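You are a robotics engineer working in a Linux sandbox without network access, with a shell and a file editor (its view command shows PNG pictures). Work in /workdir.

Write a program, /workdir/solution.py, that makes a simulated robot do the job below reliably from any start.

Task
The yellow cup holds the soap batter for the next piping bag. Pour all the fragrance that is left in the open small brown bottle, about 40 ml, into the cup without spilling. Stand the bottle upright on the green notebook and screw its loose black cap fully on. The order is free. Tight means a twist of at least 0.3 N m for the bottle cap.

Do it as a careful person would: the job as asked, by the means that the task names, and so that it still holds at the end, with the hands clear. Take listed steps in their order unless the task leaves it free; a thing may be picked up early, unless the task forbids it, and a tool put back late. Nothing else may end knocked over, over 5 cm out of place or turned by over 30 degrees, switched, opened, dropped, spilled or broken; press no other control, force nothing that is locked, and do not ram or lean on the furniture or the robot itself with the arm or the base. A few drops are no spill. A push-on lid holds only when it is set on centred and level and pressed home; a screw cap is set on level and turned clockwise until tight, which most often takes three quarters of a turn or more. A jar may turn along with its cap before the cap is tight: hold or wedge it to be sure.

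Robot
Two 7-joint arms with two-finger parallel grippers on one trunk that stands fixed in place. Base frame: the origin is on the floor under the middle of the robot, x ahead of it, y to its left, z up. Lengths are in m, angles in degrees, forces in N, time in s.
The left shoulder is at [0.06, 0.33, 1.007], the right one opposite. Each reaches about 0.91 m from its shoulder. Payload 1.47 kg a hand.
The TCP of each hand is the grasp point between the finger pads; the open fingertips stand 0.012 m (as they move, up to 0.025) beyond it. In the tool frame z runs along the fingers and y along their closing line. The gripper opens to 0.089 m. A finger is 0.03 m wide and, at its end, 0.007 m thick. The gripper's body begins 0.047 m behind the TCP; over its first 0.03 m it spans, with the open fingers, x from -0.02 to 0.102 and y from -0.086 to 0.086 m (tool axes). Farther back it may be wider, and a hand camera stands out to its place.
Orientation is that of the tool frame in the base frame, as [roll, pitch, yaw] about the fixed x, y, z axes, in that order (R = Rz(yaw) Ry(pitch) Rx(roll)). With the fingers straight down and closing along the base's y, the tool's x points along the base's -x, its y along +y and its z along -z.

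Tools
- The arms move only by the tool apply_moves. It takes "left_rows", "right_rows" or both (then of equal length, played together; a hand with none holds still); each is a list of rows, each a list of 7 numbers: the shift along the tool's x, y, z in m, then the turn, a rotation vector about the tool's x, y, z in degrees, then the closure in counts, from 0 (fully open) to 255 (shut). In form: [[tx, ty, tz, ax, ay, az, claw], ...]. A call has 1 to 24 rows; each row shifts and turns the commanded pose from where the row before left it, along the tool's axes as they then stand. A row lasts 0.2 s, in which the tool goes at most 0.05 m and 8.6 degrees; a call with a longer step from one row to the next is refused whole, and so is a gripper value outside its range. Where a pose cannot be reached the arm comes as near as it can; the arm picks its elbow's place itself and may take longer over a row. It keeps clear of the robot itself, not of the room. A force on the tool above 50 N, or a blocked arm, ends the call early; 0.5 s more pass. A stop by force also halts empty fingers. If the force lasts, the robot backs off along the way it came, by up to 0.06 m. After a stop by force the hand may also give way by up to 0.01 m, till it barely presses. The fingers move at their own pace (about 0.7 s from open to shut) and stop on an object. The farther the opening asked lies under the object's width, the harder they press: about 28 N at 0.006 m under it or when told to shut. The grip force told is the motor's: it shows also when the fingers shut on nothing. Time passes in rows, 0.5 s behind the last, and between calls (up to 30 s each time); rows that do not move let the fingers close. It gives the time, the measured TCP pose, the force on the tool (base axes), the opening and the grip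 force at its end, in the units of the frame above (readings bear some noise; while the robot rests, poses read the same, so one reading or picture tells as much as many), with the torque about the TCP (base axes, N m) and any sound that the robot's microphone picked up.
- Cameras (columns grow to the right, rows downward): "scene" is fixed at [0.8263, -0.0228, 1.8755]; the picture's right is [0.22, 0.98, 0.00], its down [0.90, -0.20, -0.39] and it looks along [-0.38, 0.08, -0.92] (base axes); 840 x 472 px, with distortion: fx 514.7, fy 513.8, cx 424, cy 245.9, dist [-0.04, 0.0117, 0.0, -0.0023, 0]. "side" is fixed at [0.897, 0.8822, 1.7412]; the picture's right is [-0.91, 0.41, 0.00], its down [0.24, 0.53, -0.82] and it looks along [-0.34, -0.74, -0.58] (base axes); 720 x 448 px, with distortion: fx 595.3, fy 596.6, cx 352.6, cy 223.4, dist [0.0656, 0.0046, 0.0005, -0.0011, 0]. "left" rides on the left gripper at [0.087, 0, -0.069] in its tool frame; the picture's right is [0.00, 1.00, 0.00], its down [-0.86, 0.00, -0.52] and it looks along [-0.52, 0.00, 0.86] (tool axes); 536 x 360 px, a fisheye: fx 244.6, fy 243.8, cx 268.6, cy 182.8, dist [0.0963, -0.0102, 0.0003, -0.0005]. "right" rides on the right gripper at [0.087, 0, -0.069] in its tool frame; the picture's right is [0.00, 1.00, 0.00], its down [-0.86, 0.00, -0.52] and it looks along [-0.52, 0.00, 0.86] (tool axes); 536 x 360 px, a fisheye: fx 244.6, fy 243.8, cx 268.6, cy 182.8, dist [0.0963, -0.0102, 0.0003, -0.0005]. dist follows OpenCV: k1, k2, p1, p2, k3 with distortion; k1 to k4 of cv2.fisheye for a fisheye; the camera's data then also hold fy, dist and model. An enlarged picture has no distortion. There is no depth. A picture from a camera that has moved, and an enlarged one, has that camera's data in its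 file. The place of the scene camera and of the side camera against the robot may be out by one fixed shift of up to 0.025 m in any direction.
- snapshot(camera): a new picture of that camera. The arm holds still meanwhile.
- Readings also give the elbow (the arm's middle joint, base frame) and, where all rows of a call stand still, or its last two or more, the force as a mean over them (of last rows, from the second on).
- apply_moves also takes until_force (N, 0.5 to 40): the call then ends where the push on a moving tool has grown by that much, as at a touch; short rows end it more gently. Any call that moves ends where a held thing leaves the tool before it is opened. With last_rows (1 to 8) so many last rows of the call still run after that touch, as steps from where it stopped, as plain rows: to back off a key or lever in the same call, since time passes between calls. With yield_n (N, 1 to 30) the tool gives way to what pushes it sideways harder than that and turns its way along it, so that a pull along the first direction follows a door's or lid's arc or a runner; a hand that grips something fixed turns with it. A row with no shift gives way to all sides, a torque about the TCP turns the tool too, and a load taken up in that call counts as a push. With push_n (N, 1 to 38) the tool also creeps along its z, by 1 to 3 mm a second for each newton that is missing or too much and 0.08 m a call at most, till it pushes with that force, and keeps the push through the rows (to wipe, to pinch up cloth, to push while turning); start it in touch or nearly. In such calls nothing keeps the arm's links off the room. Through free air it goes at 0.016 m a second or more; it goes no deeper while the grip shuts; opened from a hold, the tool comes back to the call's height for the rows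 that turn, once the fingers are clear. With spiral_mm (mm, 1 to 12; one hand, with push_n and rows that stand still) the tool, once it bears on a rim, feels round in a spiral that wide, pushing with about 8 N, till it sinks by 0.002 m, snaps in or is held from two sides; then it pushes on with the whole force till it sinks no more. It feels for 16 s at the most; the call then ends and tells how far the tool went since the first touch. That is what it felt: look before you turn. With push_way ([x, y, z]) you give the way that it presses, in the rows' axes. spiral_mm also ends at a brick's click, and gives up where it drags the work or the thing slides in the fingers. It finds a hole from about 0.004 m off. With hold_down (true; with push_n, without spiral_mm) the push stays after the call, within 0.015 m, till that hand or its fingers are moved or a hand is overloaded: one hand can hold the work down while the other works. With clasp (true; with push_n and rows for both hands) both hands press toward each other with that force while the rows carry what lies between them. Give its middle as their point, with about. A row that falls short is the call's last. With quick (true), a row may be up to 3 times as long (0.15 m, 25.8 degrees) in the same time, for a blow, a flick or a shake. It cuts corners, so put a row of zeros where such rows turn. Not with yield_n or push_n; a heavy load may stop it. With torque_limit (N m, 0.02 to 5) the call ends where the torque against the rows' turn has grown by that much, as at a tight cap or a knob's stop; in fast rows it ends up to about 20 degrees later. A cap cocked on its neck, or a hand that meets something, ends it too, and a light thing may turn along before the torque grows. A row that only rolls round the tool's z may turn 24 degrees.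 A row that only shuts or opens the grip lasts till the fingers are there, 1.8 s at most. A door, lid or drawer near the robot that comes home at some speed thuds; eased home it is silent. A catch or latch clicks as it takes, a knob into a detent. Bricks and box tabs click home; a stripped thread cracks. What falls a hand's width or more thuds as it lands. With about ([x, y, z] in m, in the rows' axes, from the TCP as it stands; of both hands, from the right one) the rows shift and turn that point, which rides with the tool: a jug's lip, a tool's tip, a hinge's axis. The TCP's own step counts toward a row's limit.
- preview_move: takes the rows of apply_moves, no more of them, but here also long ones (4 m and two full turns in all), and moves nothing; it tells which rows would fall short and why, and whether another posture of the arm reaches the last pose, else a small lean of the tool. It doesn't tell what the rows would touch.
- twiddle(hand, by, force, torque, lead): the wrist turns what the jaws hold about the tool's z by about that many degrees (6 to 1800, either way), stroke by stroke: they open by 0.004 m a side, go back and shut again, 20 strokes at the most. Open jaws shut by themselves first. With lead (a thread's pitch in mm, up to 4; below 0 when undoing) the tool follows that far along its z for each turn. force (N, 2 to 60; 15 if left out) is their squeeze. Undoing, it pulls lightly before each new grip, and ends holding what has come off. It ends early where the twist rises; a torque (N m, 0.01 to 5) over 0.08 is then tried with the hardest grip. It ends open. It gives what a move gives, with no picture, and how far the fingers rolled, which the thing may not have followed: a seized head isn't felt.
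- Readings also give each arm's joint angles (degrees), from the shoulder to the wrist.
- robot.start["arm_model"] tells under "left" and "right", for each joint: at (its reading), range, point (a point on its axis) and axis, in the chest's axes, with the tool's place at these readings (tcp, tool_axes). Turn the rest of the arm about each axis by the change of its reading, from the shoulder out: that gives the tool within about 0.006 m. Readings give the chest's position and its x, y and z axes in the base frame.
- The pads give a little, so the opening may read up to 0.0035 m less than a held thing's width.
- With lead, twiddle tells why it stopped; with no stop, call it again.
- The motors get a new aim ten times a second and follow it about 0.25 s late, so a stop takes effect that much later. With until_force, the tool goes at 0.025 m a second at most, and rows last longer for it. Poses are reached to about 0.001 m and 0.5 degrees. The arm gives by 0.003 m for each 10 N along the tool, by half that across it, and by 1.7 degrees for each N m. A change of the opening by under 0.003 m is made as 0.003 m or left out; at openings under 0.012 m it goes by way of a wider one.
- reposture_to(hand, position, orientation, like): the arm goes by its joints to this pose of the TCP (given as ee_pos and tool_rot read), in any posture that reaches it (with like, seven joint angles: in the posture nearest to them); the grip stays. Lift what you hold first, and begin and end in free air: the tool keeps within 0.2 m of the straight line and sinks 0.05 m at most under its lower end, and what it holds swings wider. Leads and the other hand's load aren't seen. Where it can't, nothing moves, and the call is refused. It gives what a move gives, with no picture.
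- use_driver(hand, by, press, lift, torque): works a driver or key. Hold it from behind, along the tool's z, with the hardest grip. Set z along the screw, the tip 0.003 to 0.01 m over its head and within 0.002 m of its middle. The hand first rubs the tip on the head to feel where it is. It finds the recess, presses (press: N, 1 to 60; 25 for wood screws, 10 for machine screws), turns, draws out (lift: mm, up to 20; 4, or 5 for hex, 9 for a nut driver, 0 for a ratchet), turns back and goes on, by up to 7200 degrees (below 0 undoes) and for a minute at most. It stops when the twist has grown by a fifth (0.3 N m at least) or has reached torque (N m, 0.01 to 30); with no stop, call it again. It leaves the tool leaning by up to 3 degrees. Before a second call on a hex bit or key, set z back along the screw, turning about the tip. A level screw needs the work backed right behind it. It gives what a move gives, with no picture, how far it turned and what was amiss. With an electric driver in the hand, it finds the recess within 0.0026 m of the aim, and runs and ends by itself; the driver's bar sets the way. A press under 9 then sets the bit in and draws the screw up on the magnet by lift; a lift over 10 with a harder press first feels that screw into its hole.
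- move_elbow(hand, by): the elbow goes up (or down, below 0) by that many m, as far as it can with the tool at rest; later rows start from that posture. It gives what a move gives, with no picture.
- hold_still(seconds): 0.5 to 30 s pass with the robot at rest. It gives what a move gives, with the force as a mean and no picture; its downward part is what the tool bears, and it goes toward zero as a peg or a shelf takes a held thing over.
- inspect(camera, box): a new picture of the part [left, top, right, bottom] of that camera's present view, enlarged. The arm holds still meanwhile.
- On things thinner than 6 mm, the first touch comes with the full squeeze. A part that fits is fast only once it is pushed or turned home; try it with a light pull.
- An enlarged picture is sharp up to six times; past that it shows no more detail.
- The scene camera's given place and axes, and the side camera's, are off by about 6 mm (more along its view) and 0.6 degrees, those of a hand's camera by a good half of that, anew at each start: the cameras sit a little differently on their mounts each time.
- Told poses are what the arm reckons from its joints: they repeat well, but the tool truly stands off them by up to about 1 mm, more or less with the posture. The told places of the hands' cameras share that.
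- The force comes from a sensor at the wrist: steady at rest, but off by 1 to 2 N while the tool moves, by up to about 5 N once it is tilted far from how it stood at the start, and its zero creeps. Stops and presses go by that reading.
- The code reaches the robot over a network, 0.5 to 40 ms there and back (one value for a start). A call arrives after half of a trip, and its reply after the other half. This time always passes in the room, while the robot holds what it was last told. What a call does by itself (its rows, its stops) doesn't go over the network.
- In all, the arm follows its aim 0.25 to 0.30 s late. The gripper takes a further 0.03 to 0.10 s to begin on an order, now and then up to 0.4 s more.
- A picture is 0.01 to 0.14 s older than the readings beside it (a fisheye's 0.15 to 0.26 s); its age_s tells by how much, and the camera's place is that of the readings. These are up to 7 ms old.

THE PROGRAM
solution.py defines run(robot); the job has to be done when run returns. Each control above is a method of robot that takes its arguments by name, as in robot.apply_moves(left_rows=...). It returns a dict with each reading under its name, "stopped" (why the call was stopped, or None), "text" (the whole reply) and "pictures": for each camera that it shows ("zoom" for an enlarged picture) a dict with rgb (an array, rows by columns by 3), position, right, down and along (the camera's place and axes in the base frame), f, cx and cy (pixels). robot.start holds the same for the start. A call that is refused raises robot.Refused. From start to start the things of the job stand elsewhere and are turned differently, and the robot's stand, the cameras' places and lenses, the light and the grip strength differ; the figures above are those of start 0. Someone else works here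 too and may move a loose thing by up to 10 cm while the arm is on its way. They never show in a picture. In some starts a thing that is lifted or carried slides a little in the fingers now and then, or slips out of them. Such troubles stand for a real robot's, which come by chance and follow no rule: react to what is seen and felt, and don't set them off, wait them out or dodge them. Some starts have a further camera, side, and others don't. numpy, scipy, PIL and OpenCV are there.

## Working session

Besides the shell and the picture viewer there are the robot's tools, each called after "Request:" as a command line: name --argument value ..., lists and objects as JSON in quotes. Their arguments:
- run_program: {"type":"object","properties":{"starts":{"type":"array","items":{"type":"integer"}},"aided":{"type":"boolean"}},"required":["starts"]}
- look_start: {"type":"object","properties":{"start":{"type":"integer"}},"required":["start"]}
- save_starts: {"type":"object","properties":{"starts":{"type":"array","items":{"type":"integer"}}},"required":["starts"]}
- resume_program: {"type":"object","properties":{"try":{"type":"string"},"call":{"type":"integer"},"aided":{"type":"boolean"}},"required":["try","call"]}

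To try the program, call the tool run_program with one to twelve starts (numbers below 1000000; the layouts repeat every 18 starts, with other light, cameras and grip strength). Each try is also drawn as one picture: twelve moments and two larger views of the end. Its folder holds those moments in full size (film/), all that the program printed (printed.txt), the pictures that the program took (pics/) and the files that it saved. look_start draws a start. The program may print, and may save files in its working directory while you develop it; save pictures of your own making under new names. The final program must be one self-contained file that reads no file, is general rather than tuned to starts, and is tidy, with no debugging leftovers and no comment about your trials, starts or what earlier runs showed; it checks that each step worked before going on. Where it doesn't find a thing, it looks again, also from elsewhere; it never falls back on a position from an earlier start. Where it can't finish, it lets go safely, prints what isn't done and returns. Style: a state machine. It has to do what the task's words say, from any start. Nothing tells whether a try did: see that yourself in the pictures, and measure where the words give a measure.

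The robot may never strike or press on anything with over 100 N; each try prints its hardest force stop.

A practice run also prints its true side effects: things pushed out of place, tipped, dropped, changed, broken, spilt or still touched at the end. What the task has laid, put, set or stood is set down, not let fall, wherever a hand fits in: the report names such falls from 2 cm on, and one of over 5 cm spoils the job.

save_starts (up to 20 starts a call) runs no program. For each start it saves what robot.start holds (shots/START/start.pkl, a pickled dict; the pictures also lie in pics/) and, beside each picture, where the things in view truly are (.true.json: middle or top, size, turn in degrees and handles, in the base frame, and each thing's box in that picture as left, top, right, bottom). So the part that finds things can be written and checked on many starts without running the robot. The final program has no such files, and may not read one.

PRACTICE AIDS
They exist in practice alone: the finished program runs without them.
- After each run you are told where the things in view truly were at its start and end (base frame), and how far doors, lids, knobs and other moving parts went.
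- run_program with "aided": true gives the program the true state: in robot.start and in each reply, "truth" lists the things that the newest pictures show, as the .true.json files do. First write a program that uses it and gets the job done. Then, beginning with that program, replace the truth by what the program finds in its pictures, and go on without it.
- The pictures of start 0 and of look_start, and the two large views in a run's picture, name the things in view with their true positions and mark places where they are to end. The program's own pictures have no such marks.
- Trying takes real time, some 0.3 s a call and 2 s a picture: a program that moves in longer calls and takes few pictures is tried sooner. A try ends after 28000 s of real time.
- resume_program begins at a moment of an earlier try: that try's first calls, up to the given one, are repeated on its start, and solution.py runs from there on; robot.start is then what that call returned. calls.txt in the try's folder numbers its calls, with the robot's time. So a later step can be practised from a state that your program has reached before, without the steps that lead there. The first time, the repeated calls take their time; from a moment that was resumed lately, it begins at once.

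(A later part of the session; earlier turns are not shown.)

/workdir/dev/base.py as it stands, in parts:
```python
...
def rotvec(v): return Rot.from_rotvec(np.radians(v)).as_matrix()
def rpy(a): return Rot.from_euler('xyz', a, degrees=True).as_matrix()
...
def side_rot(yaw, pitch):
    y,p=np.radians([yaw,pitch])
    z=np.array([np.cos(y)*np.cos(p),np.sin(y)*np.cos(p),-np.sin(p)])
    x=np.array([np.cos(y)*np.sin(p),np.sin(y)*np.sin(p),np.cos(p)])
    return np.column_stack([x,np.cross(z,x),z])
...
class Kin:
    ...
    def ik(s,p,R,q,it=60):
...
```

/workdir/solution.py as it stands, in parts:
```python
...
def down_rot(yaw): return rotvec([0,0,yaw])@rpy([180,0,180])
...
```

View /workdir/m0.png

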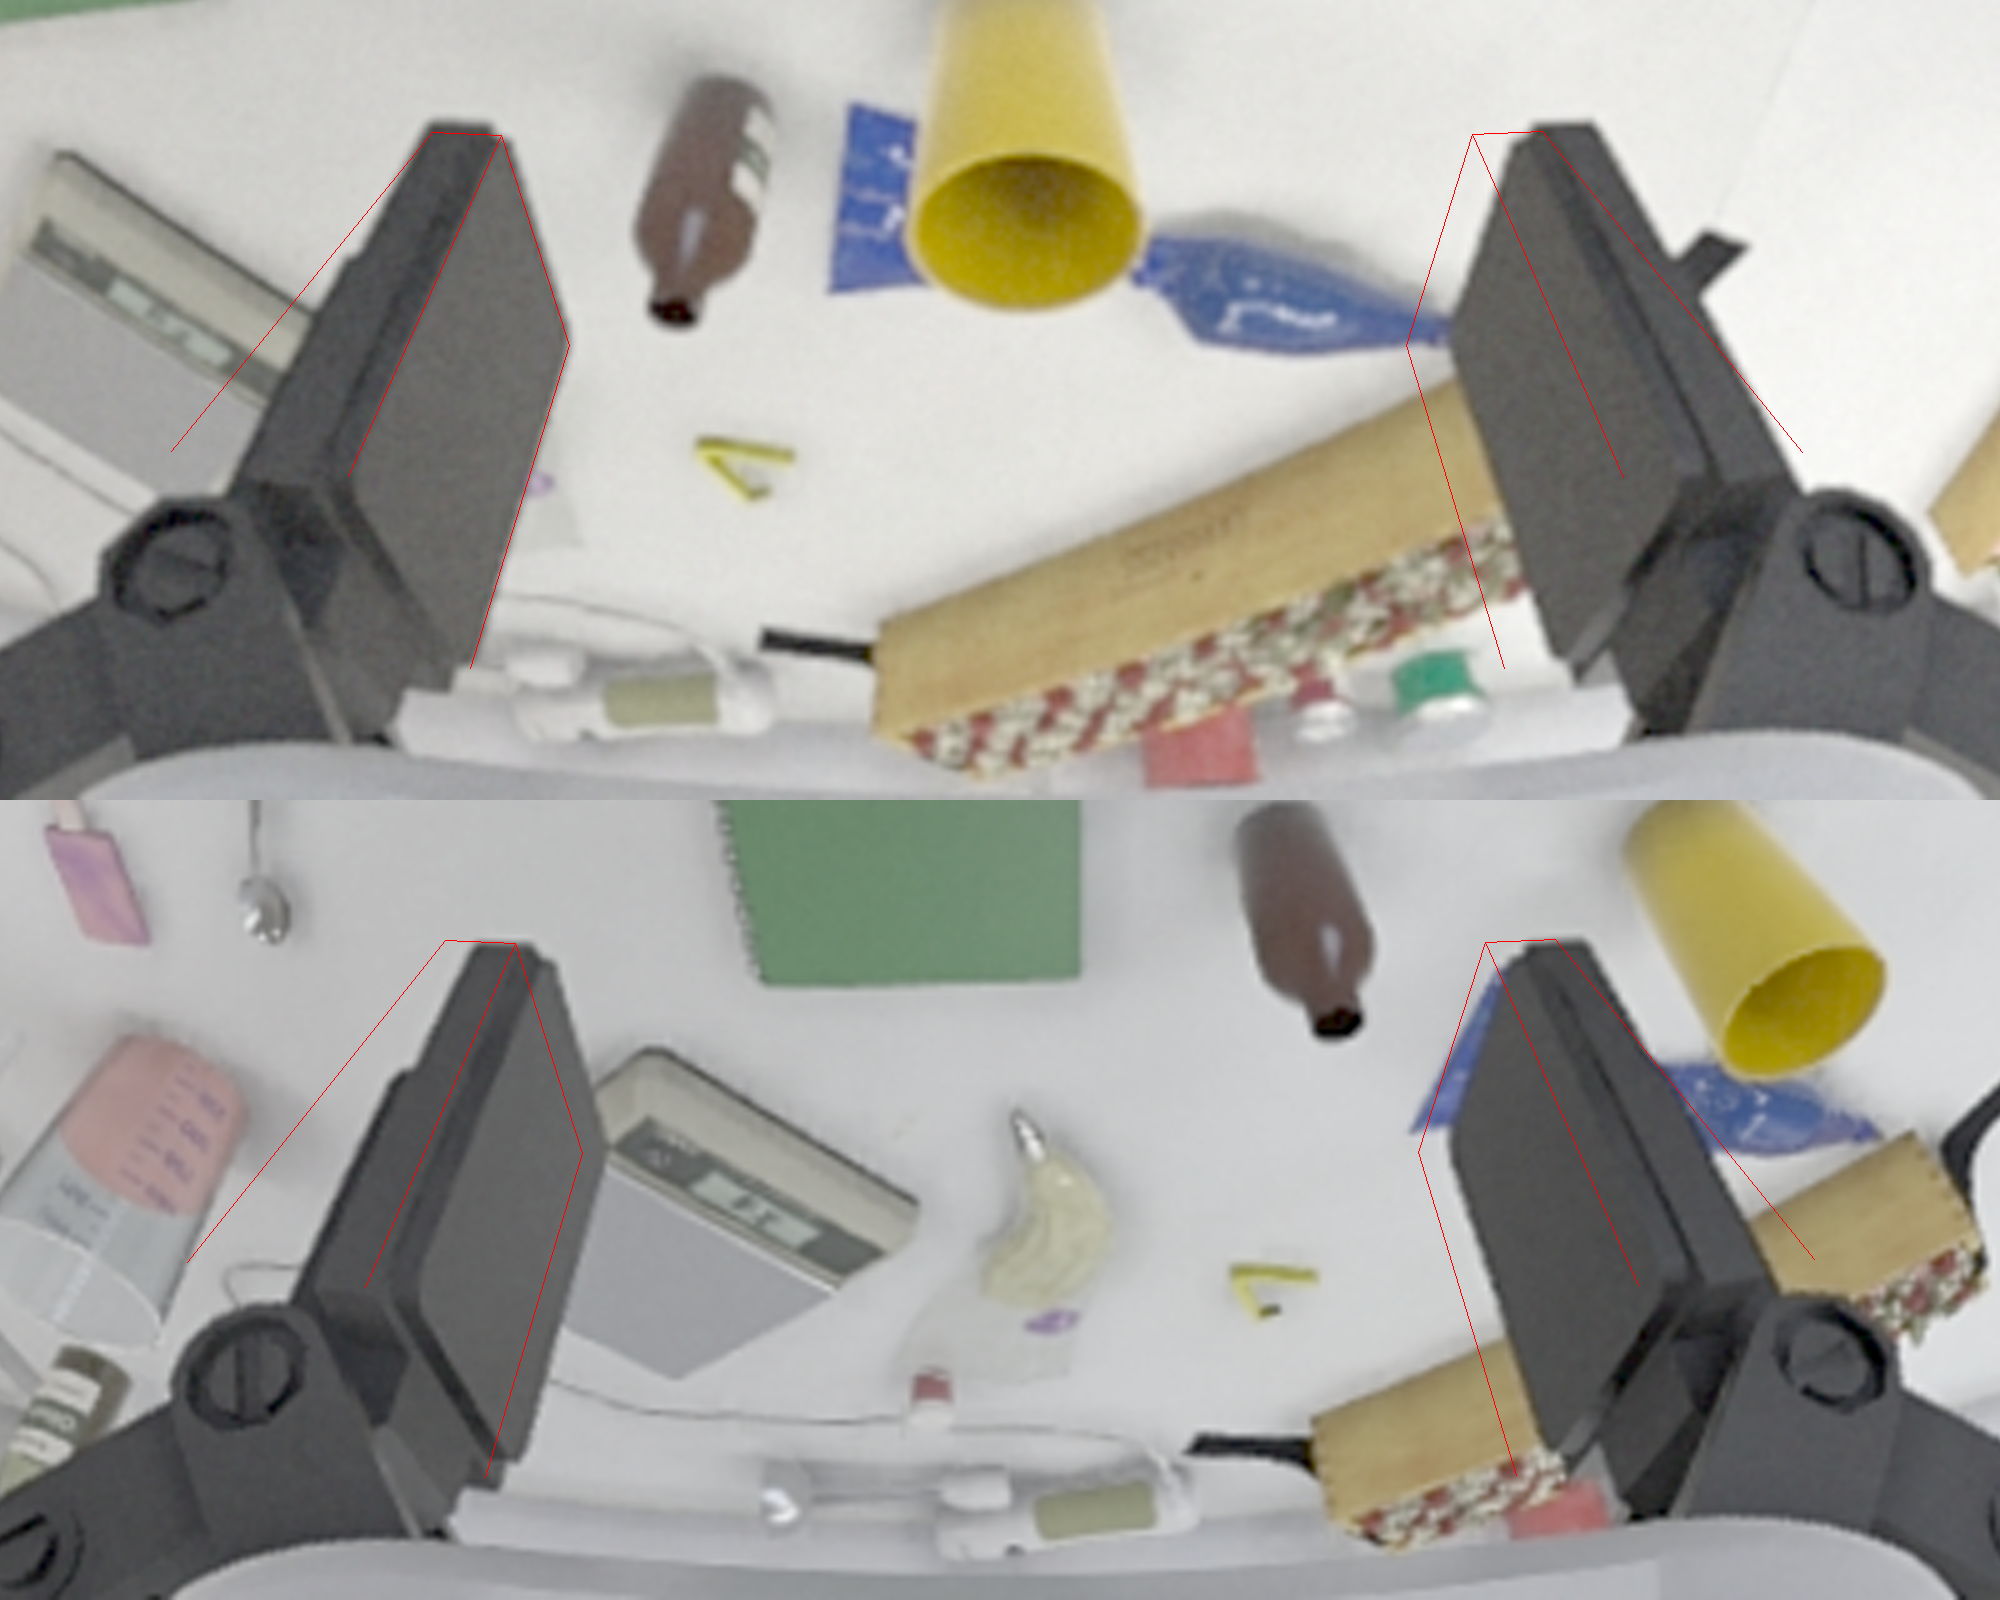

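```bash
cd /workdir; cut -c1-175 runs/007_start0/printed.txt | grep -v '^\[' | head -40; python - <<'E'
import pickle,numpy as np
np.set_printoptions(precision=3,suppress=True)
d=pickle.load(open('shots/0/start.pkl','rb'))
for h in('left','right'):
  for k,v in d['arm_model'][h].items(): print(h,k,np.array(v).tolist())
print([k for k in d])
E
tail -30 runs/007_start0/calls.txt | cut -c1-200
```

```text
{'name': 'fragrance bottle', 'centre': [0.763, 0.027, 0.956], 'size': [0.048, 0.048, 0.112], 'yaw': -143.0, 'tilt': 0, 'foot_top_z': [0.9, 1.012]} [0.662 0.186 0.959]
 t 7.9 [0.6889, 0.0274, 1.0808] [-179.1, -75.1, -1.0] q [23.7, 15.2, 7.9, 103.4, -109.8, 32.9, 119.5] F [0.0, 0.2, 0.2] M [0.01, 0.01, -0.01] w 0.0888 0.0
 t 9.6 [0.6888, 0.0256, 0.9522] [178.6, -75.1, 1.2] q [24.8, 26.0, 8.7, 107.1, -126.4, 41.4, 139.9] F [-0.3, 0.0, 0.5] M [0.01, 0.03, 0.0] w 0.0888 0.0
 t 11.5 [0.759, 0.028, 0.9489] [-179.4, -74.7, -0.4] q [21.8, 36.7, 7.8, 90.9, -125.1, 35.8, 133.8] F [0.0, 0.2, 0.2] M [0.01, 0.03, -0.03] w 0.0888 0.0
grip t 13.2 [0.7591, 0.0281, 0.9492] [-179.4, -74.8, -0.4] q [21.8, 36.7, 7.8, 90.9, -125.2, 35.8, 133.8] F [0.0, 0.3, 0.4] M [0.02, 0.03, -0.03] w 0.0455 28.1
 t 16.6 [0.5207, 0.029, 0.9704] [-179.9, -75.2, 0.0] q [30.8, 2.3, 16.3, 136.6, -114.9, 51.7, 141.5] F [0.1, 0.1, -1.1] M [0.01, 0.03, 0.0] w 0.0455 27.6
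 t 20.8 [0.6485, 0.2052, 1.1051] [-179.0, -74.4, 14.3] q [17.3, -3.7, 1.6, 122.4, -105.0, 34.1, 118.1] F [-0.4, 0.2, -1.1] M [0.0, 0.0, -0.02] w 0.0455 27.3
30 t 23.8 [0.6395, 0.2333, 1.0947] [-113.9, -56.9, -46.8] q [17.3, -4.0, 3.0, 125.6, -105.3, 43.6, 91.9] F [-0.2, 0.1, -1.3] M [0.01, -0.01, -0.03] w 0.0455 27.4
60 t 29.6 [0.6353, 0.2531, 1.0628] [-98.4, -28.6, -57.5] q [17.9, 0.0, 4.7, 128.9, -110.7, 55.5, 71.5] F [-0.3, 0.2, -1.2] M [-0.01, 0.01, -0.04] w 0.0455 27.9
75 t 33.4 [0.6347, 0.2551, 1.058] [-93.8, -14.3, -59.3] q [18.6, 1.9, 5.4, 129.7, -113.3, 61.2, 60.7] F [-0.4, 0.3, -1.1] M [-0.02, 0.01, -0.08] w 0.0455 27.8
82 t 36.8 [0.6337, 0.2552, 1.0606] [-91.7, -7.6, -59.6] q [19.0, 2.3, 5.7, 130.1, -114.3, 63.7, 55.2] F [-0.3, 0.3, -1.2] M [-0.01, 0.02, -0.08] w 0.0455 27.2
88 t 40.1 [0.635, 0.2543, 1.0642] [-90.5, -1.7, -59.7] q [19.2, 2.7, 5.8, 129.9, -114.9, 65.0, 49.6] F [-0.3, 0.3, -1.1] M [0.0, 0.03, -0.08] w 0.0455 28.1
94 t 43.3 [0.6344, 0.2525, 1.0691] [-88.7, 4.2, -60.0] q [19.4, 2.7, 5.9, 130.2, -116.4, 66.5, 44.6] F [-0.3, 0.4, -1.2] M [0.01, 0.02, -0.08] w 0.0455 27.2
100 t 46.6 [0.6355, 0.2511, 1.0758] [-87.2, 9.5, -59.4] q [19.7, 2.9, 6.1, 129.9, -116.9, 67.9, 39.4] F [-0.2, 0.2, -1.2] M [0.02, -0.01, -0.05] w 0.0455 27.6
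110 t 50.4 [0.6364, 0.2462, 1.0861] [-84.3, 19.6, -58.9] q [20.0, 2.9, 6.2, 130.0, -119.2, 69.6, 30.1] F [-0.5, 0.3, -0.8] M [0.0, 0.03, -0.08] w 0.0455 27.3
120 t 55.0 [0.6379, 0.2391, 1.0998] [-81.1, 28.6, -57.6] q [20.4, 2.8, 6.4, 129.5, -121.1, 70.9, 21.2] F [-0.4, 0.3, -1.0] M [0.03, 0.0, -0.08] w 0.0455 27.8
130 t 58.9 [0.6403, 0.2323, 1.1126] [-77.6, 38.6, -55.6] q [20.5, 2.3, 6.4, 129.2, -123.1, 71.0, 11.0] F [-0.3, 0.3, -0.7] M [0.01, 0.03, -0.06] w 0.0455 27.8
140 t 62.8 [0.6431, 0.2233, 1.1236] [-72.5, 47.9, -52.1] q [20.7, 2.3, 6.4, 128.7, -125.6, 71.2, 1.7] F [-0.1, 0.4, -1.3] M [0.04, -0.05, -0.06] w 0.0455 27.4
150 t 66.6 [0.6454, 0.2134, 1.1336] [-65.1, 56.6, -46.4] q [20.8, 2.1, 6.4, 128.4, -128.5, 70.9, -7.0] F [-0.5, 0.5, -0.7] M [0.02, 0.04, -0.12] w 0.0455 27.3
160 t 70.5 [0.6481, 0.2024, 1.1397] [-53.5, 65.1, -35.8] q [21.0, 2.3, 6.5, 127.8, -130.5, 70.5, -16.6] F [-0.1, 0.3, -0.8] M [0.04, 0.01, -0.05] w 0.0455 27.9
 t 80.1 [0.6479, 0.2059, 1.1054] [-178.2, -74.5, 13.5] q [15.9, -3.9, 3.0, 122.6, -105.2, 34.0, 118.2] F [-0.3, 0.4, -0.7] M [-0.02, 0.02, -0.06] w 0.0455 27.8
 t 95.4 [0.616, 0.0025, 1.0991] [-179.8, -75.0, -15.2] q [21.9, 3.8, 9.6, 113.1, -124.7, 19.6, 130.0] F [-0.5, 0.2, -0.9] M [0.0, -0.03, 0.0] w 0.0452 27.5
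 t 97.2 [0.6168, 0.0006, 0.9618] [-179.6, -75.1, -15.4] q [26.4, 15.3, 8.5, 119.5, -144.4, 34.9, 152.4] F [0.0, 0.0, 0.6] M [0.04, 0.07, 0.01] w 0.0452 27.7
left at [49.52, -21.46, -6.31, 84.97, -2.61, 116.37, -137.49]
left range [[-175.0, 175.0], [-116.0, 118.0], [-175.0, 175.0], [-3.0, 181.0], [-175.0, 175.0], [-95.0, 178.0], [-175.0, 175.0]]
left point [[0.06, 0.33, 0.0], [0.06, 0.33, 0.0], [-0.0096, 0.4115, 0.2727], [0.0263, 0.3784, 0.2918], [0.2296, 0.1968, 0.5132], [0.2296, 0.1968, 0.5132], [0.2857, 0.1455, 0.4161]]
left axis [[0.0, 0.0, -1.0], [0.7606, 0.6492, 0.0], [0.2376, -0.2783, -0.9307], [0.6895, 0.7231, -0.0402], [-0.6607, 0.6054, -0.4438], [0.6753, 0.7375, 0.0005], [-0.0001, -0.0006, 1.0]]
left slides [False, False, False, False, False, False, False]
left tcp [0.2857, 0.1456, 0.2663]
left tool_axes [[-1.0, -0.0005, -0.0001], [-0.0005, 1.0, 0.0006], [0.0001, 0.0006, -1.0]]
right at [44.74, -10.83, -8.57, 84.28, -1.68, 106.46, -144.13]
right range [[-175.0, 175.0], [-116.0, 118.0], [-175.0, 175.0], [-3.0, 181.0], [-175.0, 175.0], [-95.0, 178.0], [-175.0, 175.0]]
right point [[0.06, -0.33, 0.0], [0.06, -0.33, 0.0], [0.0209, -0.3688, 0.2878], [0.0626, -0.3384, 0.2975], [0.3125, -0.1607, 0.4687], [0.3125, -0.1607, 0.4687], [0.3741, -0.1163, 0.3717]]
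right axis [[0.0, 0.0, 1.0], [-0.7039, 0.7103, 0.0], [-0.1335, -0.1323, 0.9822], [-0.592, 0.8054, 0.028], [0.7775, 0.5617, 0.2828], [-0.5855, 0.8106, -0.0001], [-0.0003, -0.0004, -1.0]]
right slides [False, False, False, False, False, False, False]
right tcp [0.374, -0.1163, 0.2219]
right tool_axes [[-1.0, 0.0004, 0.0003], [0.0004, 1.0, -0.0004], [-0.0003, -0.0004, -1.0]]
['stopped', 'text', 'time_s', 'left_ee_pos', 'left_tool_rot', 'left_contact_force', 'left_moment', 'left_gripper_width', 'left_grip_force', 'left_joint angles', 'left_elbow', 'right_ee_pos', 'right_tool_rot', 'right_contact_force', 'right_moment', 'right_gripper_width', 'right_grip_force', 'right_joint angles', 'right_elbow', 'chest position', 'chest axes', 'pictures', 'arm_model']
42 52.5 s hold_still
43 55.0 s apply_moves
44 55.1 s snapshot
45 55.1 s inspect
46 57.1 s hold_still
47 58.9 s apply_moves
48 58.9 s snapshot
49 59.0 s inspect
50 61.0 s hold_still
51 62.8 s apply_moves
52 62.8 s snapshot
53 62.8 s inspect
54 64.9 s hold_still
55 66.6 s apply_moves
56 66.6 s snapshot
57 66.7 s inspect
58 68.7 s hold_still
59 70.5 s apply_moves
60 70.5 s snapshot
61 70.5 s inspect
62 72.6 s hold_still
63 77.9 s apply_moves
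64 80.1 s apply_moves
65 80.1 s snapshot
66 84.6 s hold_still
67 89.2 s hold_still
68 93.7 s hold_still
69 95.4 s apply_moves
70 97.2 s apply_moves
71 97.2 s inspect
```

```bash
cd /workdir/dev; cat > k1.py <<'E'
from base import *
import json,glob
def layout(s):
    th={}
    for f in glob.glob(f'../shots/{s}/pics/*.true.json'):
        for t in json.load(open(f))['things']: th[t['name']]=t
    if 'bottle cap' not in th: th['bottle cap']={'centre':[0.55,0.0,0.9]}
    return [np.array([*th[n]['centre'][:2],0.9]) for n in ('fragrance bottle','plastic cup','bottle cap','notebook')]
class K2(Kin):
    def __init__(s,st,h):
        super().__init__(st,h)
        s.K=np.array([np.cross(np.eye(3),a) for a in s.ax]); s.K2=s.K@s.K
    def fk(s,q):
        a=np.radians(np.asarray(q)-s.at)[:,None,None]; Rs=np.eye(3)+np.sin(a)*s.K+(1-np.cos(a))*s.K2
        R=np.eye(3);t=np.zeros(3);P=np.empty((7,3));A=np.empty((7,3))
        for i in range(7):
            P[i]=R@s.pt[i]+t;A[i]=R@s.ax[i]; R=R@Rs[i]; t=P[i]-R@s.pt[i]
        return R@s.tcp+t,R@s.R,P,A
st=pickle.load(open('../shots/0/start.pkl','rb')); kin=K2(st,'left')
def track(q,poses):
    Q=[]
    for p,R in poses:
        q,ok=kin.ik(p,R,q,12)
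        if not ok: return None
        Q.append(q)
    return np.array(Q)
def dense(poses,step=0.03,turn=10):
    out=[poses[0]]
    for (p0,R0),(p1,R1) in zip(poses,poses[1:]):
        rv=Rot.from_matrix(R0.T@R1).as_rotvec(degrees=True); n=int(max(1,np.ceil(max(np.linalg.norm(p1-p0)/step,np.linalg.norm(rv)/turn))))
        out+=[(p0+(p1-p0)*i/n,R0@rotvec(rv*i/n)) for i in range(1,n+1)]
    return out
def hd(a): return np.array([np.cos(np.radians(a)),np.sin(np.radians(a)),0])
if __name__=='__main__':
    np.set_printoptions(precision=1)
    q=np.array([23.7, 15.2, 7.9, 103.4, -109.8, 32.9, 119.5])
    for p,r,qq in (([0.6888, 0.0256, 0.9522],[178.6, -75.1, 1.2],[24.8, 26.0, 8.7, 107.1, -126.4, 41.4, 139.9]),([0.759, 0.028, 0.9489],[-179.4, -74.7, -0.4],[21.8, 36.7, 7.8, 90.9, -125.1, 35.8, 133.8]),([0.5207, 0.029, 0.9704],[-179.9, -75.2, 0.0],[30.8, 2.3, 16.3, 136.6, -114.9, 51.7, 141.5]),([0.6485, 0.2052, 1.1051],[-179.0, -74.4, 14.3],[17.3, -3.7, 1.6, 122.4, -105.0, 34.1, 118.1]),([0.6353, 0.2531, 1.0628],[-98.4, -28.6, -57.5],[17.9, 0.0, 4.7, 128.9, -110.7, 55.5, 71.5]),([0.6379, 0.2391, 1.0998],[-81.1, 28.6, -57.6],[20.4, 2.8, 6.4, 129.5, -121.1, 70.9, 21.2])):
        q=track(q,dense([kin.fk(q)[:2],(np.array(p),rpy(r))]))[-1]; print(q,np.array(qq))
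    np.set_printoptions(precision=0)
    for s in (0,1,6,10,13,4):
        B,C,K,N=layout(s); print(s,B*100,C*100)
        for q3 in (10,40):
          for yg,yp in ((10,20),(10,45),(20,70)):
            g=B+[0,0,0.05]; Rg=side_rot(yg,20)
            q,ok=kin.ik(g-0.1*hd(yg)+[0,0,0.15],Rg,[30-q3*0.7,10,q3,115,-110,30,120])
            a0=np.degrees(np.arctan2(*(B-C)[1::-1]))%360; a1=yp+90
            poses=[kin.fk(q)[:2],(g,Rg)]+[(C+0.1*hd(a0+(a1-a0)*t)+[0,0,0.075],side_rot(yg+(yp-yg)*t,20)) for t in np.linspace(0.3,1,5)]
            Q=track(q,dense(poses))
            if Q is None: print('  ',q3,yg,yp,'fail'); continue
            F=[kin.fk(x) for x in Q]
            print('  ',q3,yg,yp,Q[0],Q[-1],'max7 %.0f max4 %.0f min6 %.0f'%(Q[:,6].max(),Q[:,3].max(),Q[:,5].min()),'Wz %.3f elbz %.3f dW %.2f'%(min(f[2][4,2] for f in F),min(f[2][3,2] for f in F),min(np.linalg.norm(f[2][4]-f[2][0]) for f in F)))
E
python k1.py
```

```text
[  25.3   26.     8.1  107.1 -126.3   41.3  140. ] [  24.8   26.     8.7  107.1 -126.4   41.4  139.9]
[  22.6   36.7    6.8   90.8 -124.9   35.4  134.1] [  21.8   36.7    7.8   90.9 -125.1   35.8  133.8]
[  33.2    2.3   13.9  136.6 -114.9   51.7  141.5] [  30.8    2.3   16.3  136.6 -114.9   51.7  141.5]
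[  19.5   -3.7   -0.5  122.4 -105.1   34.2  118.1] [  17.3   -3.7    1.6  122.4 -105.    34.1  118.1]
[  20.5   -0.     2.1  128.9 -110.7   55.5   71.6] [  17.9    0.     4.7  128.9 -110.7   55.5   71.5]
[  23.     2.7    3.7  129.6 -121.    70.8   21.2] [  20.4    2.8    6.4  129.5 -121.1   70.9   21.2]
0 [76.  3. 90.] [66. 19. 90.]
   10 10 20 [ 28.  15.  12. 100. -89.  47. 106.] [  17.    2.   -4.  133. -122.   36.  140.] max7 140 max4 141 min6 36 Wz 1.070 elbz 1.201 dW 0.34
   10 10 45 [ 28.  15.  12. 100. -89.  47. 106.] [ 25.   7.   3. 128. -87.  65. 131.] max7 132 max4 132 min6 41 Wz 1.070 elbz 1.201 dW 0.38
   10 20 70 [ 33.  23.  13.  89. -84.  62. 104.] [ 32.  23.   6. 105. -65.  92. 132.] max7 132 max4 108 min6 52 Wz 1.066 elbz 1.186 dW 0.48
   40 10 20 [  6.  18.  37. 100. -94.  53. 105.] [ -10.    2.   22.  133. -122.   37.  139.] max7 140 max4 141 min6 37 Wz 1.066 elbz 1.193 dW 0.34
   40 10 45 [  6.  18.  37. 100. -94.  53. 105.] [  0.   8.  30. 128. -89.  68. 131.] max7 132 max4 132 min6 51 Wz 1.066 elbz 1.193 dW 0.38
   40 20 70 [ 14.  27.  38.  89. -92.  70. 105.] [ 12.  26.  31. 104. -72. 100. 134.] max7 134 max4 107 min6 62 Wz 1.064 elbz 1.176 dW 0.48
1 [59.  1. 90.] [60. 11. 90.]
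   10 10 20 [ 35.  -6.  21. 124. -80.  59. 111.] [  21.   -4.    6.  140. -107.   46.  135.] max7 135 max4 145 min6 46 Wz 1.082 elbz 1.273 dW 0.32
   10 10 45 [ 35.  -6.  21. 124. -80.  59. 111.] [ 30.   7.  14. 128. -78.  76. 133.] max7 133 max4 131 min6 55 Wz 1.082 elbz 1.273 dW 0.38
   10 20 70 [ 39.   4.  23. 113. -77.  75. 113.] [ 37.  26.  14. 101. -60. 103. 137.] max7 137 max4 115 min6 65 Wz 1.080 elbz 1.249 dW 0.45
   40 10 20 [  7.  -9.  47. 124. -77.  55. 111.] [  -8.   -5.   35.  140. -107.   44.  136.] max7 136 max4 145 min6 44 Wz 1.080 elbz 1.266 dW 0.32
   40 10 45 [  7.  -9.  47. 124. -77.  55. 111.] [  3.   9.  42. 128. -80.  80. 133.] max7 133 max4 131 min6 55 Wz 1.080 elbz 1.266 dW 0.38
   40 20 70 [ 14.   6.  50. 112. -79.  77. 114.] [ 18.  30.  38. 100. -68. 111. 140.] max7 140 max4 115 min6 74 Wz 1.079 elbz 1.240 dW 0.45
6 [64. 13. 90.] [59. 40. 90.]
   10 10 20 [ 25. -15.  11. 133. -88.  41. 110.] [   9.   -9.  -27.  141. -171.   23.  168.] max7 168 max4 158 min6 23 Wz 1.088 elbz 1.281 dW 0.25
   10 10 45 [ 25. -15.  11. 133. -88.  41. 110.] [   3.  -14.   -7.  150. -115.   43.  137.] max7 142 max4 159 min6 36 Wz 1.088 elbz 1.281 dW 0.25
   10 20 70 [ 29.  -7.  15. 125. -81.  57. 111.] [ 13.  -4.   1. 141. -79.  72. 134.] max7 135 max4 148 min6 51 Wz 1.083 elbz 1.274 dW 0.30
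   40 10 20 fail
   40 10 45 [ -4. -19.  35. 133. -83.  32. 110.] [ -29.  -15.   23.  149. -114.   37.  140.] max7 148 max4 157 min6 29 Wz 1.084 elbz 1.278 dW 0.26
   40 20 70 [  1. -10.  40. 126. -78.  53. 111.] [-16.  -5.  30. 141. -78.  70. 133.] max7 135 max4 148 min6 47 Wz 1.081 elbz 1.270 dW 0.30
10 [60.  3. 90.] [53. 31. 90.]
   10 10 20 [ 33.  -8.  19. 125. -81.  56. 111.] [  14.  -26.  -23.  157. -145.   29.  144.] max7 144 max4 171 min6 28 Wz 1.083 elbz 1.254 dW 0.18
   10 10 45 [ 33.  -8.  19. 125. -81.  56. 111.] [ 14. -25.   2. 160. -95.  55. 132.] max7 136 max4 166 min6 47 Wz 1.083 elbz 1.274 dW 0.21
   10 20 70 [ 37.   2.  22. 115. -77.  72. 113.] [ 23.  -7.  10. 143. -66.  83. 137.] max7 137 max4 147 min6 63 Wz 1.080 elbz 1.263 dW 0.31
   40 10 20 [  5. -10.  45. 126. -78.  51. 110.] [  -7.  -24.   -1.  156. -150.   25.  156.] max7 156 max4 168 min6 19 Wz 1.081 elbz 1.255 dW 0.20
   40 10 45 [  5. -10.  45. 126. -78.  51. 110.] [-13. -28.  27. 160. -91.  43. 132.] max7 137 max4 166 min6 37 Wz 1.081 elbz 1.266 dW 0.21
   40 20 70 [ 11.   3.  48. 115. -78.  73. 113.] [ -5.  -9.  37. 144. -64.  80. 135.] max7 135 max4 148 min6 58 Wz 1.079 elbz 1.256 dW 0.30
13 [78.  6. 90.] [68. 21. 90.]
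   10 10 20 [ 24.  13.  10. 102. -90.  42. 106.] [  14.    4.   -6.  129. -125.   33.  141.] max7 141 max4 139 min6 33 Wz 1.072 elbz 1.205 dW 0.35
   10 10 45 [ 24.  13.  10. 102. -90.  42. 106.] [ 23.   8.   2. 126. -89.  62. 130.] max7 131 max4 131 min6 37 Wz 1.072 elbz 1.205 dW 0.38
   10 20 70 [ 29.  20.  11.  93. -85.  57. 105.] [ 30.  23.   5. 105. -67.  90. 131.] max7 131 max4 108 min6 48 Wz 1.067 elbz 1.192 dW 0.48
   40 10 20 [  2.  15.  36. 103. -95.  47. 106.] [ -12.    4.   21.  130. -125.   35.  140.] max7 141 max4 139 min6 35 Wz 1.068 elbz 1.197 dW 0.35
   40 10 45 [  2.  15.  36. 103. -95.  47. 106.] [ -2.   9.  28. 126. -91.  66. 130.] max7 131 max4 131 min6 47 Wz 1.068 elbz 1.197 dW 0.38
   40 20 70 [  9.  23.  37.  93. -92.  65. 105.] [ 10.  26.  30. 104. -74.  98. 133.] max7 133 max4 107 min6 58 Wz 1.065 elbz 1.183 dW 0.48
4 [62.  2. 90.] [57. 14. 90.]
   10 10 20 [ 33.  -2.  19. 120. -83.  56. 111.] [  21.  -11.    3.  147. -111.   44.  137.] max7 137 max4 153 min6 44 Wz 1.081 elbz 1.262 dW 0.28
   10 10 45 [ 33.  -2.  19. 120. -83.  56. 111.] [ 29.  -1.  13. 137. -78.  74. 134.] max7 134 max4 139 min6 52 Wz 1.081 elbz 1.262 dW 0.35
   10 20 70 [ 37.   7.  21. 109. -79.  72. 112.] [ 36.  18.  14. 112. -59. 100. 139.] max7 139 max4 114 min6 62 Wz 1.078 elbz 1.250 dW 0.46
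   40 10 20 [  6.  -3.  44. 120. -82.  55. 111.] [  -6.  -13.   29.  147. -110.   39.  139.] max7 139 max4 152 min6 39 Wz 1.078 elbz 1.255 dW 0.28
   40 10 45 [  6.  -3.  44. 120. -82.  55. 111.] [  2.  -1.  40. 137. -77.  73. 134.] max7 134 max4 139 min6 55 Wz 1.078 elbz 1.255 dW 0.35
   40 20 70 [ 14.  10.  47. 109. -82.  76. 112.] [ 15.  22.  38. 111. -64. 107. 142.] max7 142 max4 113 min6 72 Wz 1.077 elbz 1.241 dW 0.46
```

```bash
mkdir -p /workdir/src; cd /workdir/src; cat > a_geometry.py <<'E'
"""Pour the fragrance into the yellow cup, screw the bottle's cap on and stand the bottle on the notebook.

The left hand takes the bottle from the side, pours, and later holds it on the counter while the right
hand screws the cap on from above. The right hand then carries it to the notebook. The job is a state
machine (class Job); a step that finds it has not worked lets go, parks the arms and looks anew.
Lengths are in m, angles in degrees, and places in the base frame unless a name says "tool".
"""
from collections import namedtuple

import cv2
import numpy as np
from scipy.spatial.transform import Rotation

# ---------------------------------------------------------------------------------------------- geometry

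UP = np.array([0.0, 0.0, 1.0])
Pose = namedtuple("Pose", "place axes")


class Setback(Exception):
    """A step did not work out; the text says what was seen or felt."""


def unit(vectors):
    return vectors / np.maximum(np.linalg.norm(vectors, axis=-1, keepdims=True), 1e-12)


def turn(vector):
    """Rotation matrix of a rotation vector."""
    return Rotation.from_rotvec(np.asarray(vector, float), degrees=True).as_matrix()


def turn_between(first, second):
    """Rotation vector, in the axes of first, that takes first to second."""
    return Rotation.from_matrix(first.T @ second).as_rotvec(degrees=True)


def heading(yaw):
    return np.array([np.cos(np.radians(yaw)), np.sin(np.radians(yaw)), 0.0])


def bearing(vector):
    return float(np.degrees(np.arctan2(vector[1], vector[0])))


def apart(first, second):
    """Distance seen from above."""
    return float(np.hypot(first[0] - second[0], first[1] - second[1]))


def lean(axis):
    """Angle of a unit vector from the vertical."""
    return float(np.degrees(np.arccos(np.clip(axis[2], -1, 1))))


def tool_axes(yaw, pitch):
    """Fingers pointing along yaw and down by pitch, camera on top (at pitch 90: on the side of yaw)."""
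    return turn(yaw * UP) @ turn([0, pitch, 0]) @ np.array([[0.0, 0, 1], [0, -1, 0], [1, 0, 0]])


def shifted(pose, shift):
    return Pose(pose.place + shift, pose.axes)


def steps_along(poses, step, step_turn):
    """The poses after the first, with more put in so that no step is longer than given."""
    way = []
    for start, end in zip(poses, poses[1:]):
        shift, twist = end.place - start.place, turn_between(start.axes, end.axes)
        count = int(np.ceil(max(np.linalg.norm(shift) / step, np.linalg.norm(twist) / step_turn, 1e-6)))
        way += [Pose(start.place + shift * i / count, start.axes @ turn(twist * i / count))
                for i in range(1, count + 1)]
    return way


E
cat > ../dev/arm0.py <<'E'
class View:
    """A picture with its camera."""

    def __init__(self, picture, shift=0.0):
        self.rgb = np.asarray(picture["rgb"], np.float32)
        self.eye = np.asarray(picture["position"], float) + shift
        self.axes = unit(np.array([picture["right"], picture["down"], picture["along"]], float))
        self.focal = np.array([picture["f"], picture.get("fy", picture["f"])])
        self.middle = np.array([picture["cx"], picture["cy"]])
        self.fisheye = picture.get("model") == "fisheye"
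        self.dist = np.zeros(5) if picture.get("dist") is None else np.asarray(picture["dist"], float)

class Chain:
    def __init__(self, start, hand):
        model = start["arm_model"][hand]
        chest, chest_axes = np.array(start["chest position"]), np.array(start["chest axes"]).T
        self.rest = np.array(model["at"], float)
        self.limits = np.array(model["range"], float)
        self.points = np.array(model["point"]) @ chest_axes.T + chest
        self.axes = unit(np.array(model["axis"]) @ chest_axes.T)
        self.tool = Pose(chest_axes @ model["tcp"] + chest, chest_axes @ np.array(model["tool_axes"]).T)
        self.cross = np.array([np.cross(np.eye(3), axis) for axis in self.axes])

    def forward(self, joints):
        angles = np.radians(joints - self.rest)[:, None, None]
        turns = np.eye(3) + np.sin(angles) * self.cross + (1 - np.cos(angles)) * (self.cross @ self.cross)
        rotation, shift, points, axes = np.eye(3), np.zeros(3), np.empty((7, 3)), np.empty((7, 3))
        for i in range(7):
            points[i], axes[i] = rotation @ self.points[i] + shift, rotation @ self.axes[i]
            rotation = rotation @ turns[i]
            shift = points[i] - rotation @ self.points[i]
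        return Pose(rotation @ self.tool.place + shift, rotation @ self.tool.axes), points, axes

    def solve(self, pose, joints, rounds=40):
        joints = np.array(joints, float)
        for _ in range(rounds):
            now, points, axes = self.forward(joints)
            miss = np.r_[pose.place - now.place, 0.3 * now.axes @ np.radians(turn_between(now.axes, pose.axes))]
            if np.linalg.norm(miss) < 1e-3:
                return joints
            jacobian = np.vstack([np.cross(axes, now.place - points).T, 0.3 * axes.T])
            change = np.degrees(jacobian.T @ np.linalg.solve(jacobian @ jacobian.T + 1e-4 * np.eye(6), miss))
            joints = np.clip(joints + change * min(1, 20 / np.abs(change).max()), *self.limits.T)
        return None
E
cat > ../dev/c1.py <<'E'
import pickle
np.set_printoptions(precision=4, suppress=True, linewidth=160)
LOG=[]
class A:
    def __init__(s,robot,h):
        s.r=robot;s.h=h;s.o=robot.start;s.chain=Chain(robot.start,h);s.claw=0;s.aim=s.pose
    @property
    def pose(s): return Pose(np.array(s.o[s.h+'_ee_pos']),Rotation.from_euler('xyz',s.o[s.h+'_tool_rot'],degrees=True).as_matrix())
    def rep(s,tag):
        p=s.pose; print(tag,s.o['time_s'],np.round((p.place-s.aim.place)*1000,1),np.round(turn_between(s.aim.axes,p.axes),2),np.round(s.o[s.h+'_joint angles']).astype(int),s.o['stopped'] or '')
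    def move(s,pose,step=0.03,tag='',still=0):
        rows=[]
        for w in steps_along([s.aim,pose],step,7):
            rows.append([*(s.aim.axes.T@(w.place-s.aim.place)).tolist(),*turn_between(s.aim.axes,w.axes).tolist(),s.claw]); s.aim=w
        rows+=[[0,0,0,0,0,0,s.claw]]*still
        for i in range(0,len(rows),24): s.o=s.r.apply_moves(**{s.h+'_rows':rows[i:i+24]})
        s.rep(tag)
    def jump(s,pose,like):
        q=s.chain.solve(pose,like); print('like',q)
        s.o=s.r.reposture_to(hand=s.h,position=pose.place.tolist(),orientation=Rotation.from_matrix(pose.axes).as_euler('xyz',degrees=True).tolist(),like=q.tolist()); s.aim=pose; s.rep('jump')
    def snap(s,tag,box=None):
        s.o=s.r.hold_still(seconds=0.5); s.rep('  still')
        o=s.r.snapshot(camera=s.h); LOG.append((tag,s.h,s.o,o))
        if box: LOG.append((tag+'z',s.h,s.o,s.r.inspect(camera=s.h,box=box)))
def run(robot):
    st=robot.start; T={t['name']:np.array([*t['centre'][:2],0.9]) for t in st['truth']}
    B,C,K=T['fragrance bottle'],T['plastic cup'],T['bottle cap']
    L,R=A(robot,'left'),A(robot,'right')
    L.jump(Pose(np.array([0.36,0.5,1.2]),tool_axes(60,30)),[10,0,10,125,-90,50,120])
    for yaw,d in ((180,[0,0,0.16]),(180,[-0.03,0.03,0.09]),(180,[0,0,0.05]),(120,[0,0,0.05]),(90,[0.0,-0.03,0.14]),(0,[0,0,0.14]),(0,[-0.02,0,0.09]),(-90,[0,0,0.14]),(-90,[0,0,0.05])):
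        R.move(Pose(K+d,tool_axes(yaw,90)),tag='R'); R.snap('cap')
    R.move(Pose(K+[0,0,0.2],tool_axes(-60,90))); R.move(Pose(np.array([0.36,-0.42,1.15]),tool_axes(0,90)),tag='park')
    L.jump(Pose(B-0.13*heading(20)+0.2*UP,tool_axes(20,20)),[30,10,15,115,-85,55,110]); L.snap('bottle')
    for yaw,pitch,back,up in ((20,20,0.13,0.11),(20,15,0.12,0.05),(30,15,0.06,0.05),(0,15,0.06,0.08),(10,15,0.007,0.05),(10,30,0.007,0.06),(10,15,0.1,0.07)):
        L.move(Pose(B-back*heading(yaw)+up*UP,tool_axes(yaw,pitch)),step=0.02,tag='L'); L.snap('bottle',[150,80,390,300] if back>0.1 and pitch==15 else None)
    for yaw,pitch,back,up in ((40,15,0.13,0.07),(60,15,0.1,0.07),(60,20,0.1,0.16)):
        L.move(Pose(C-back*heading(yaw)+up*UP,tool_axes(yaw,pitch)),step=0.02,tag='L'); L.snap('cup')
    pickle.dump(LOG,open('log.pkl','wb'))
E
cat a_geometry.py ../dev/arm0.py ../dev/c1.py > ../solution.py; cd ..; python -c "
from solution import *
import sys; sys.path.insert(0,'dev'); import base
print(np.abs(tool_axes(20,15)-base.side_rot(20,15)).max(), np.abs(tool_axes(180,90)-base.down_rot(0)).max())"
```

```text
2.220446049250313e-16 2.220446049250313e-16
```

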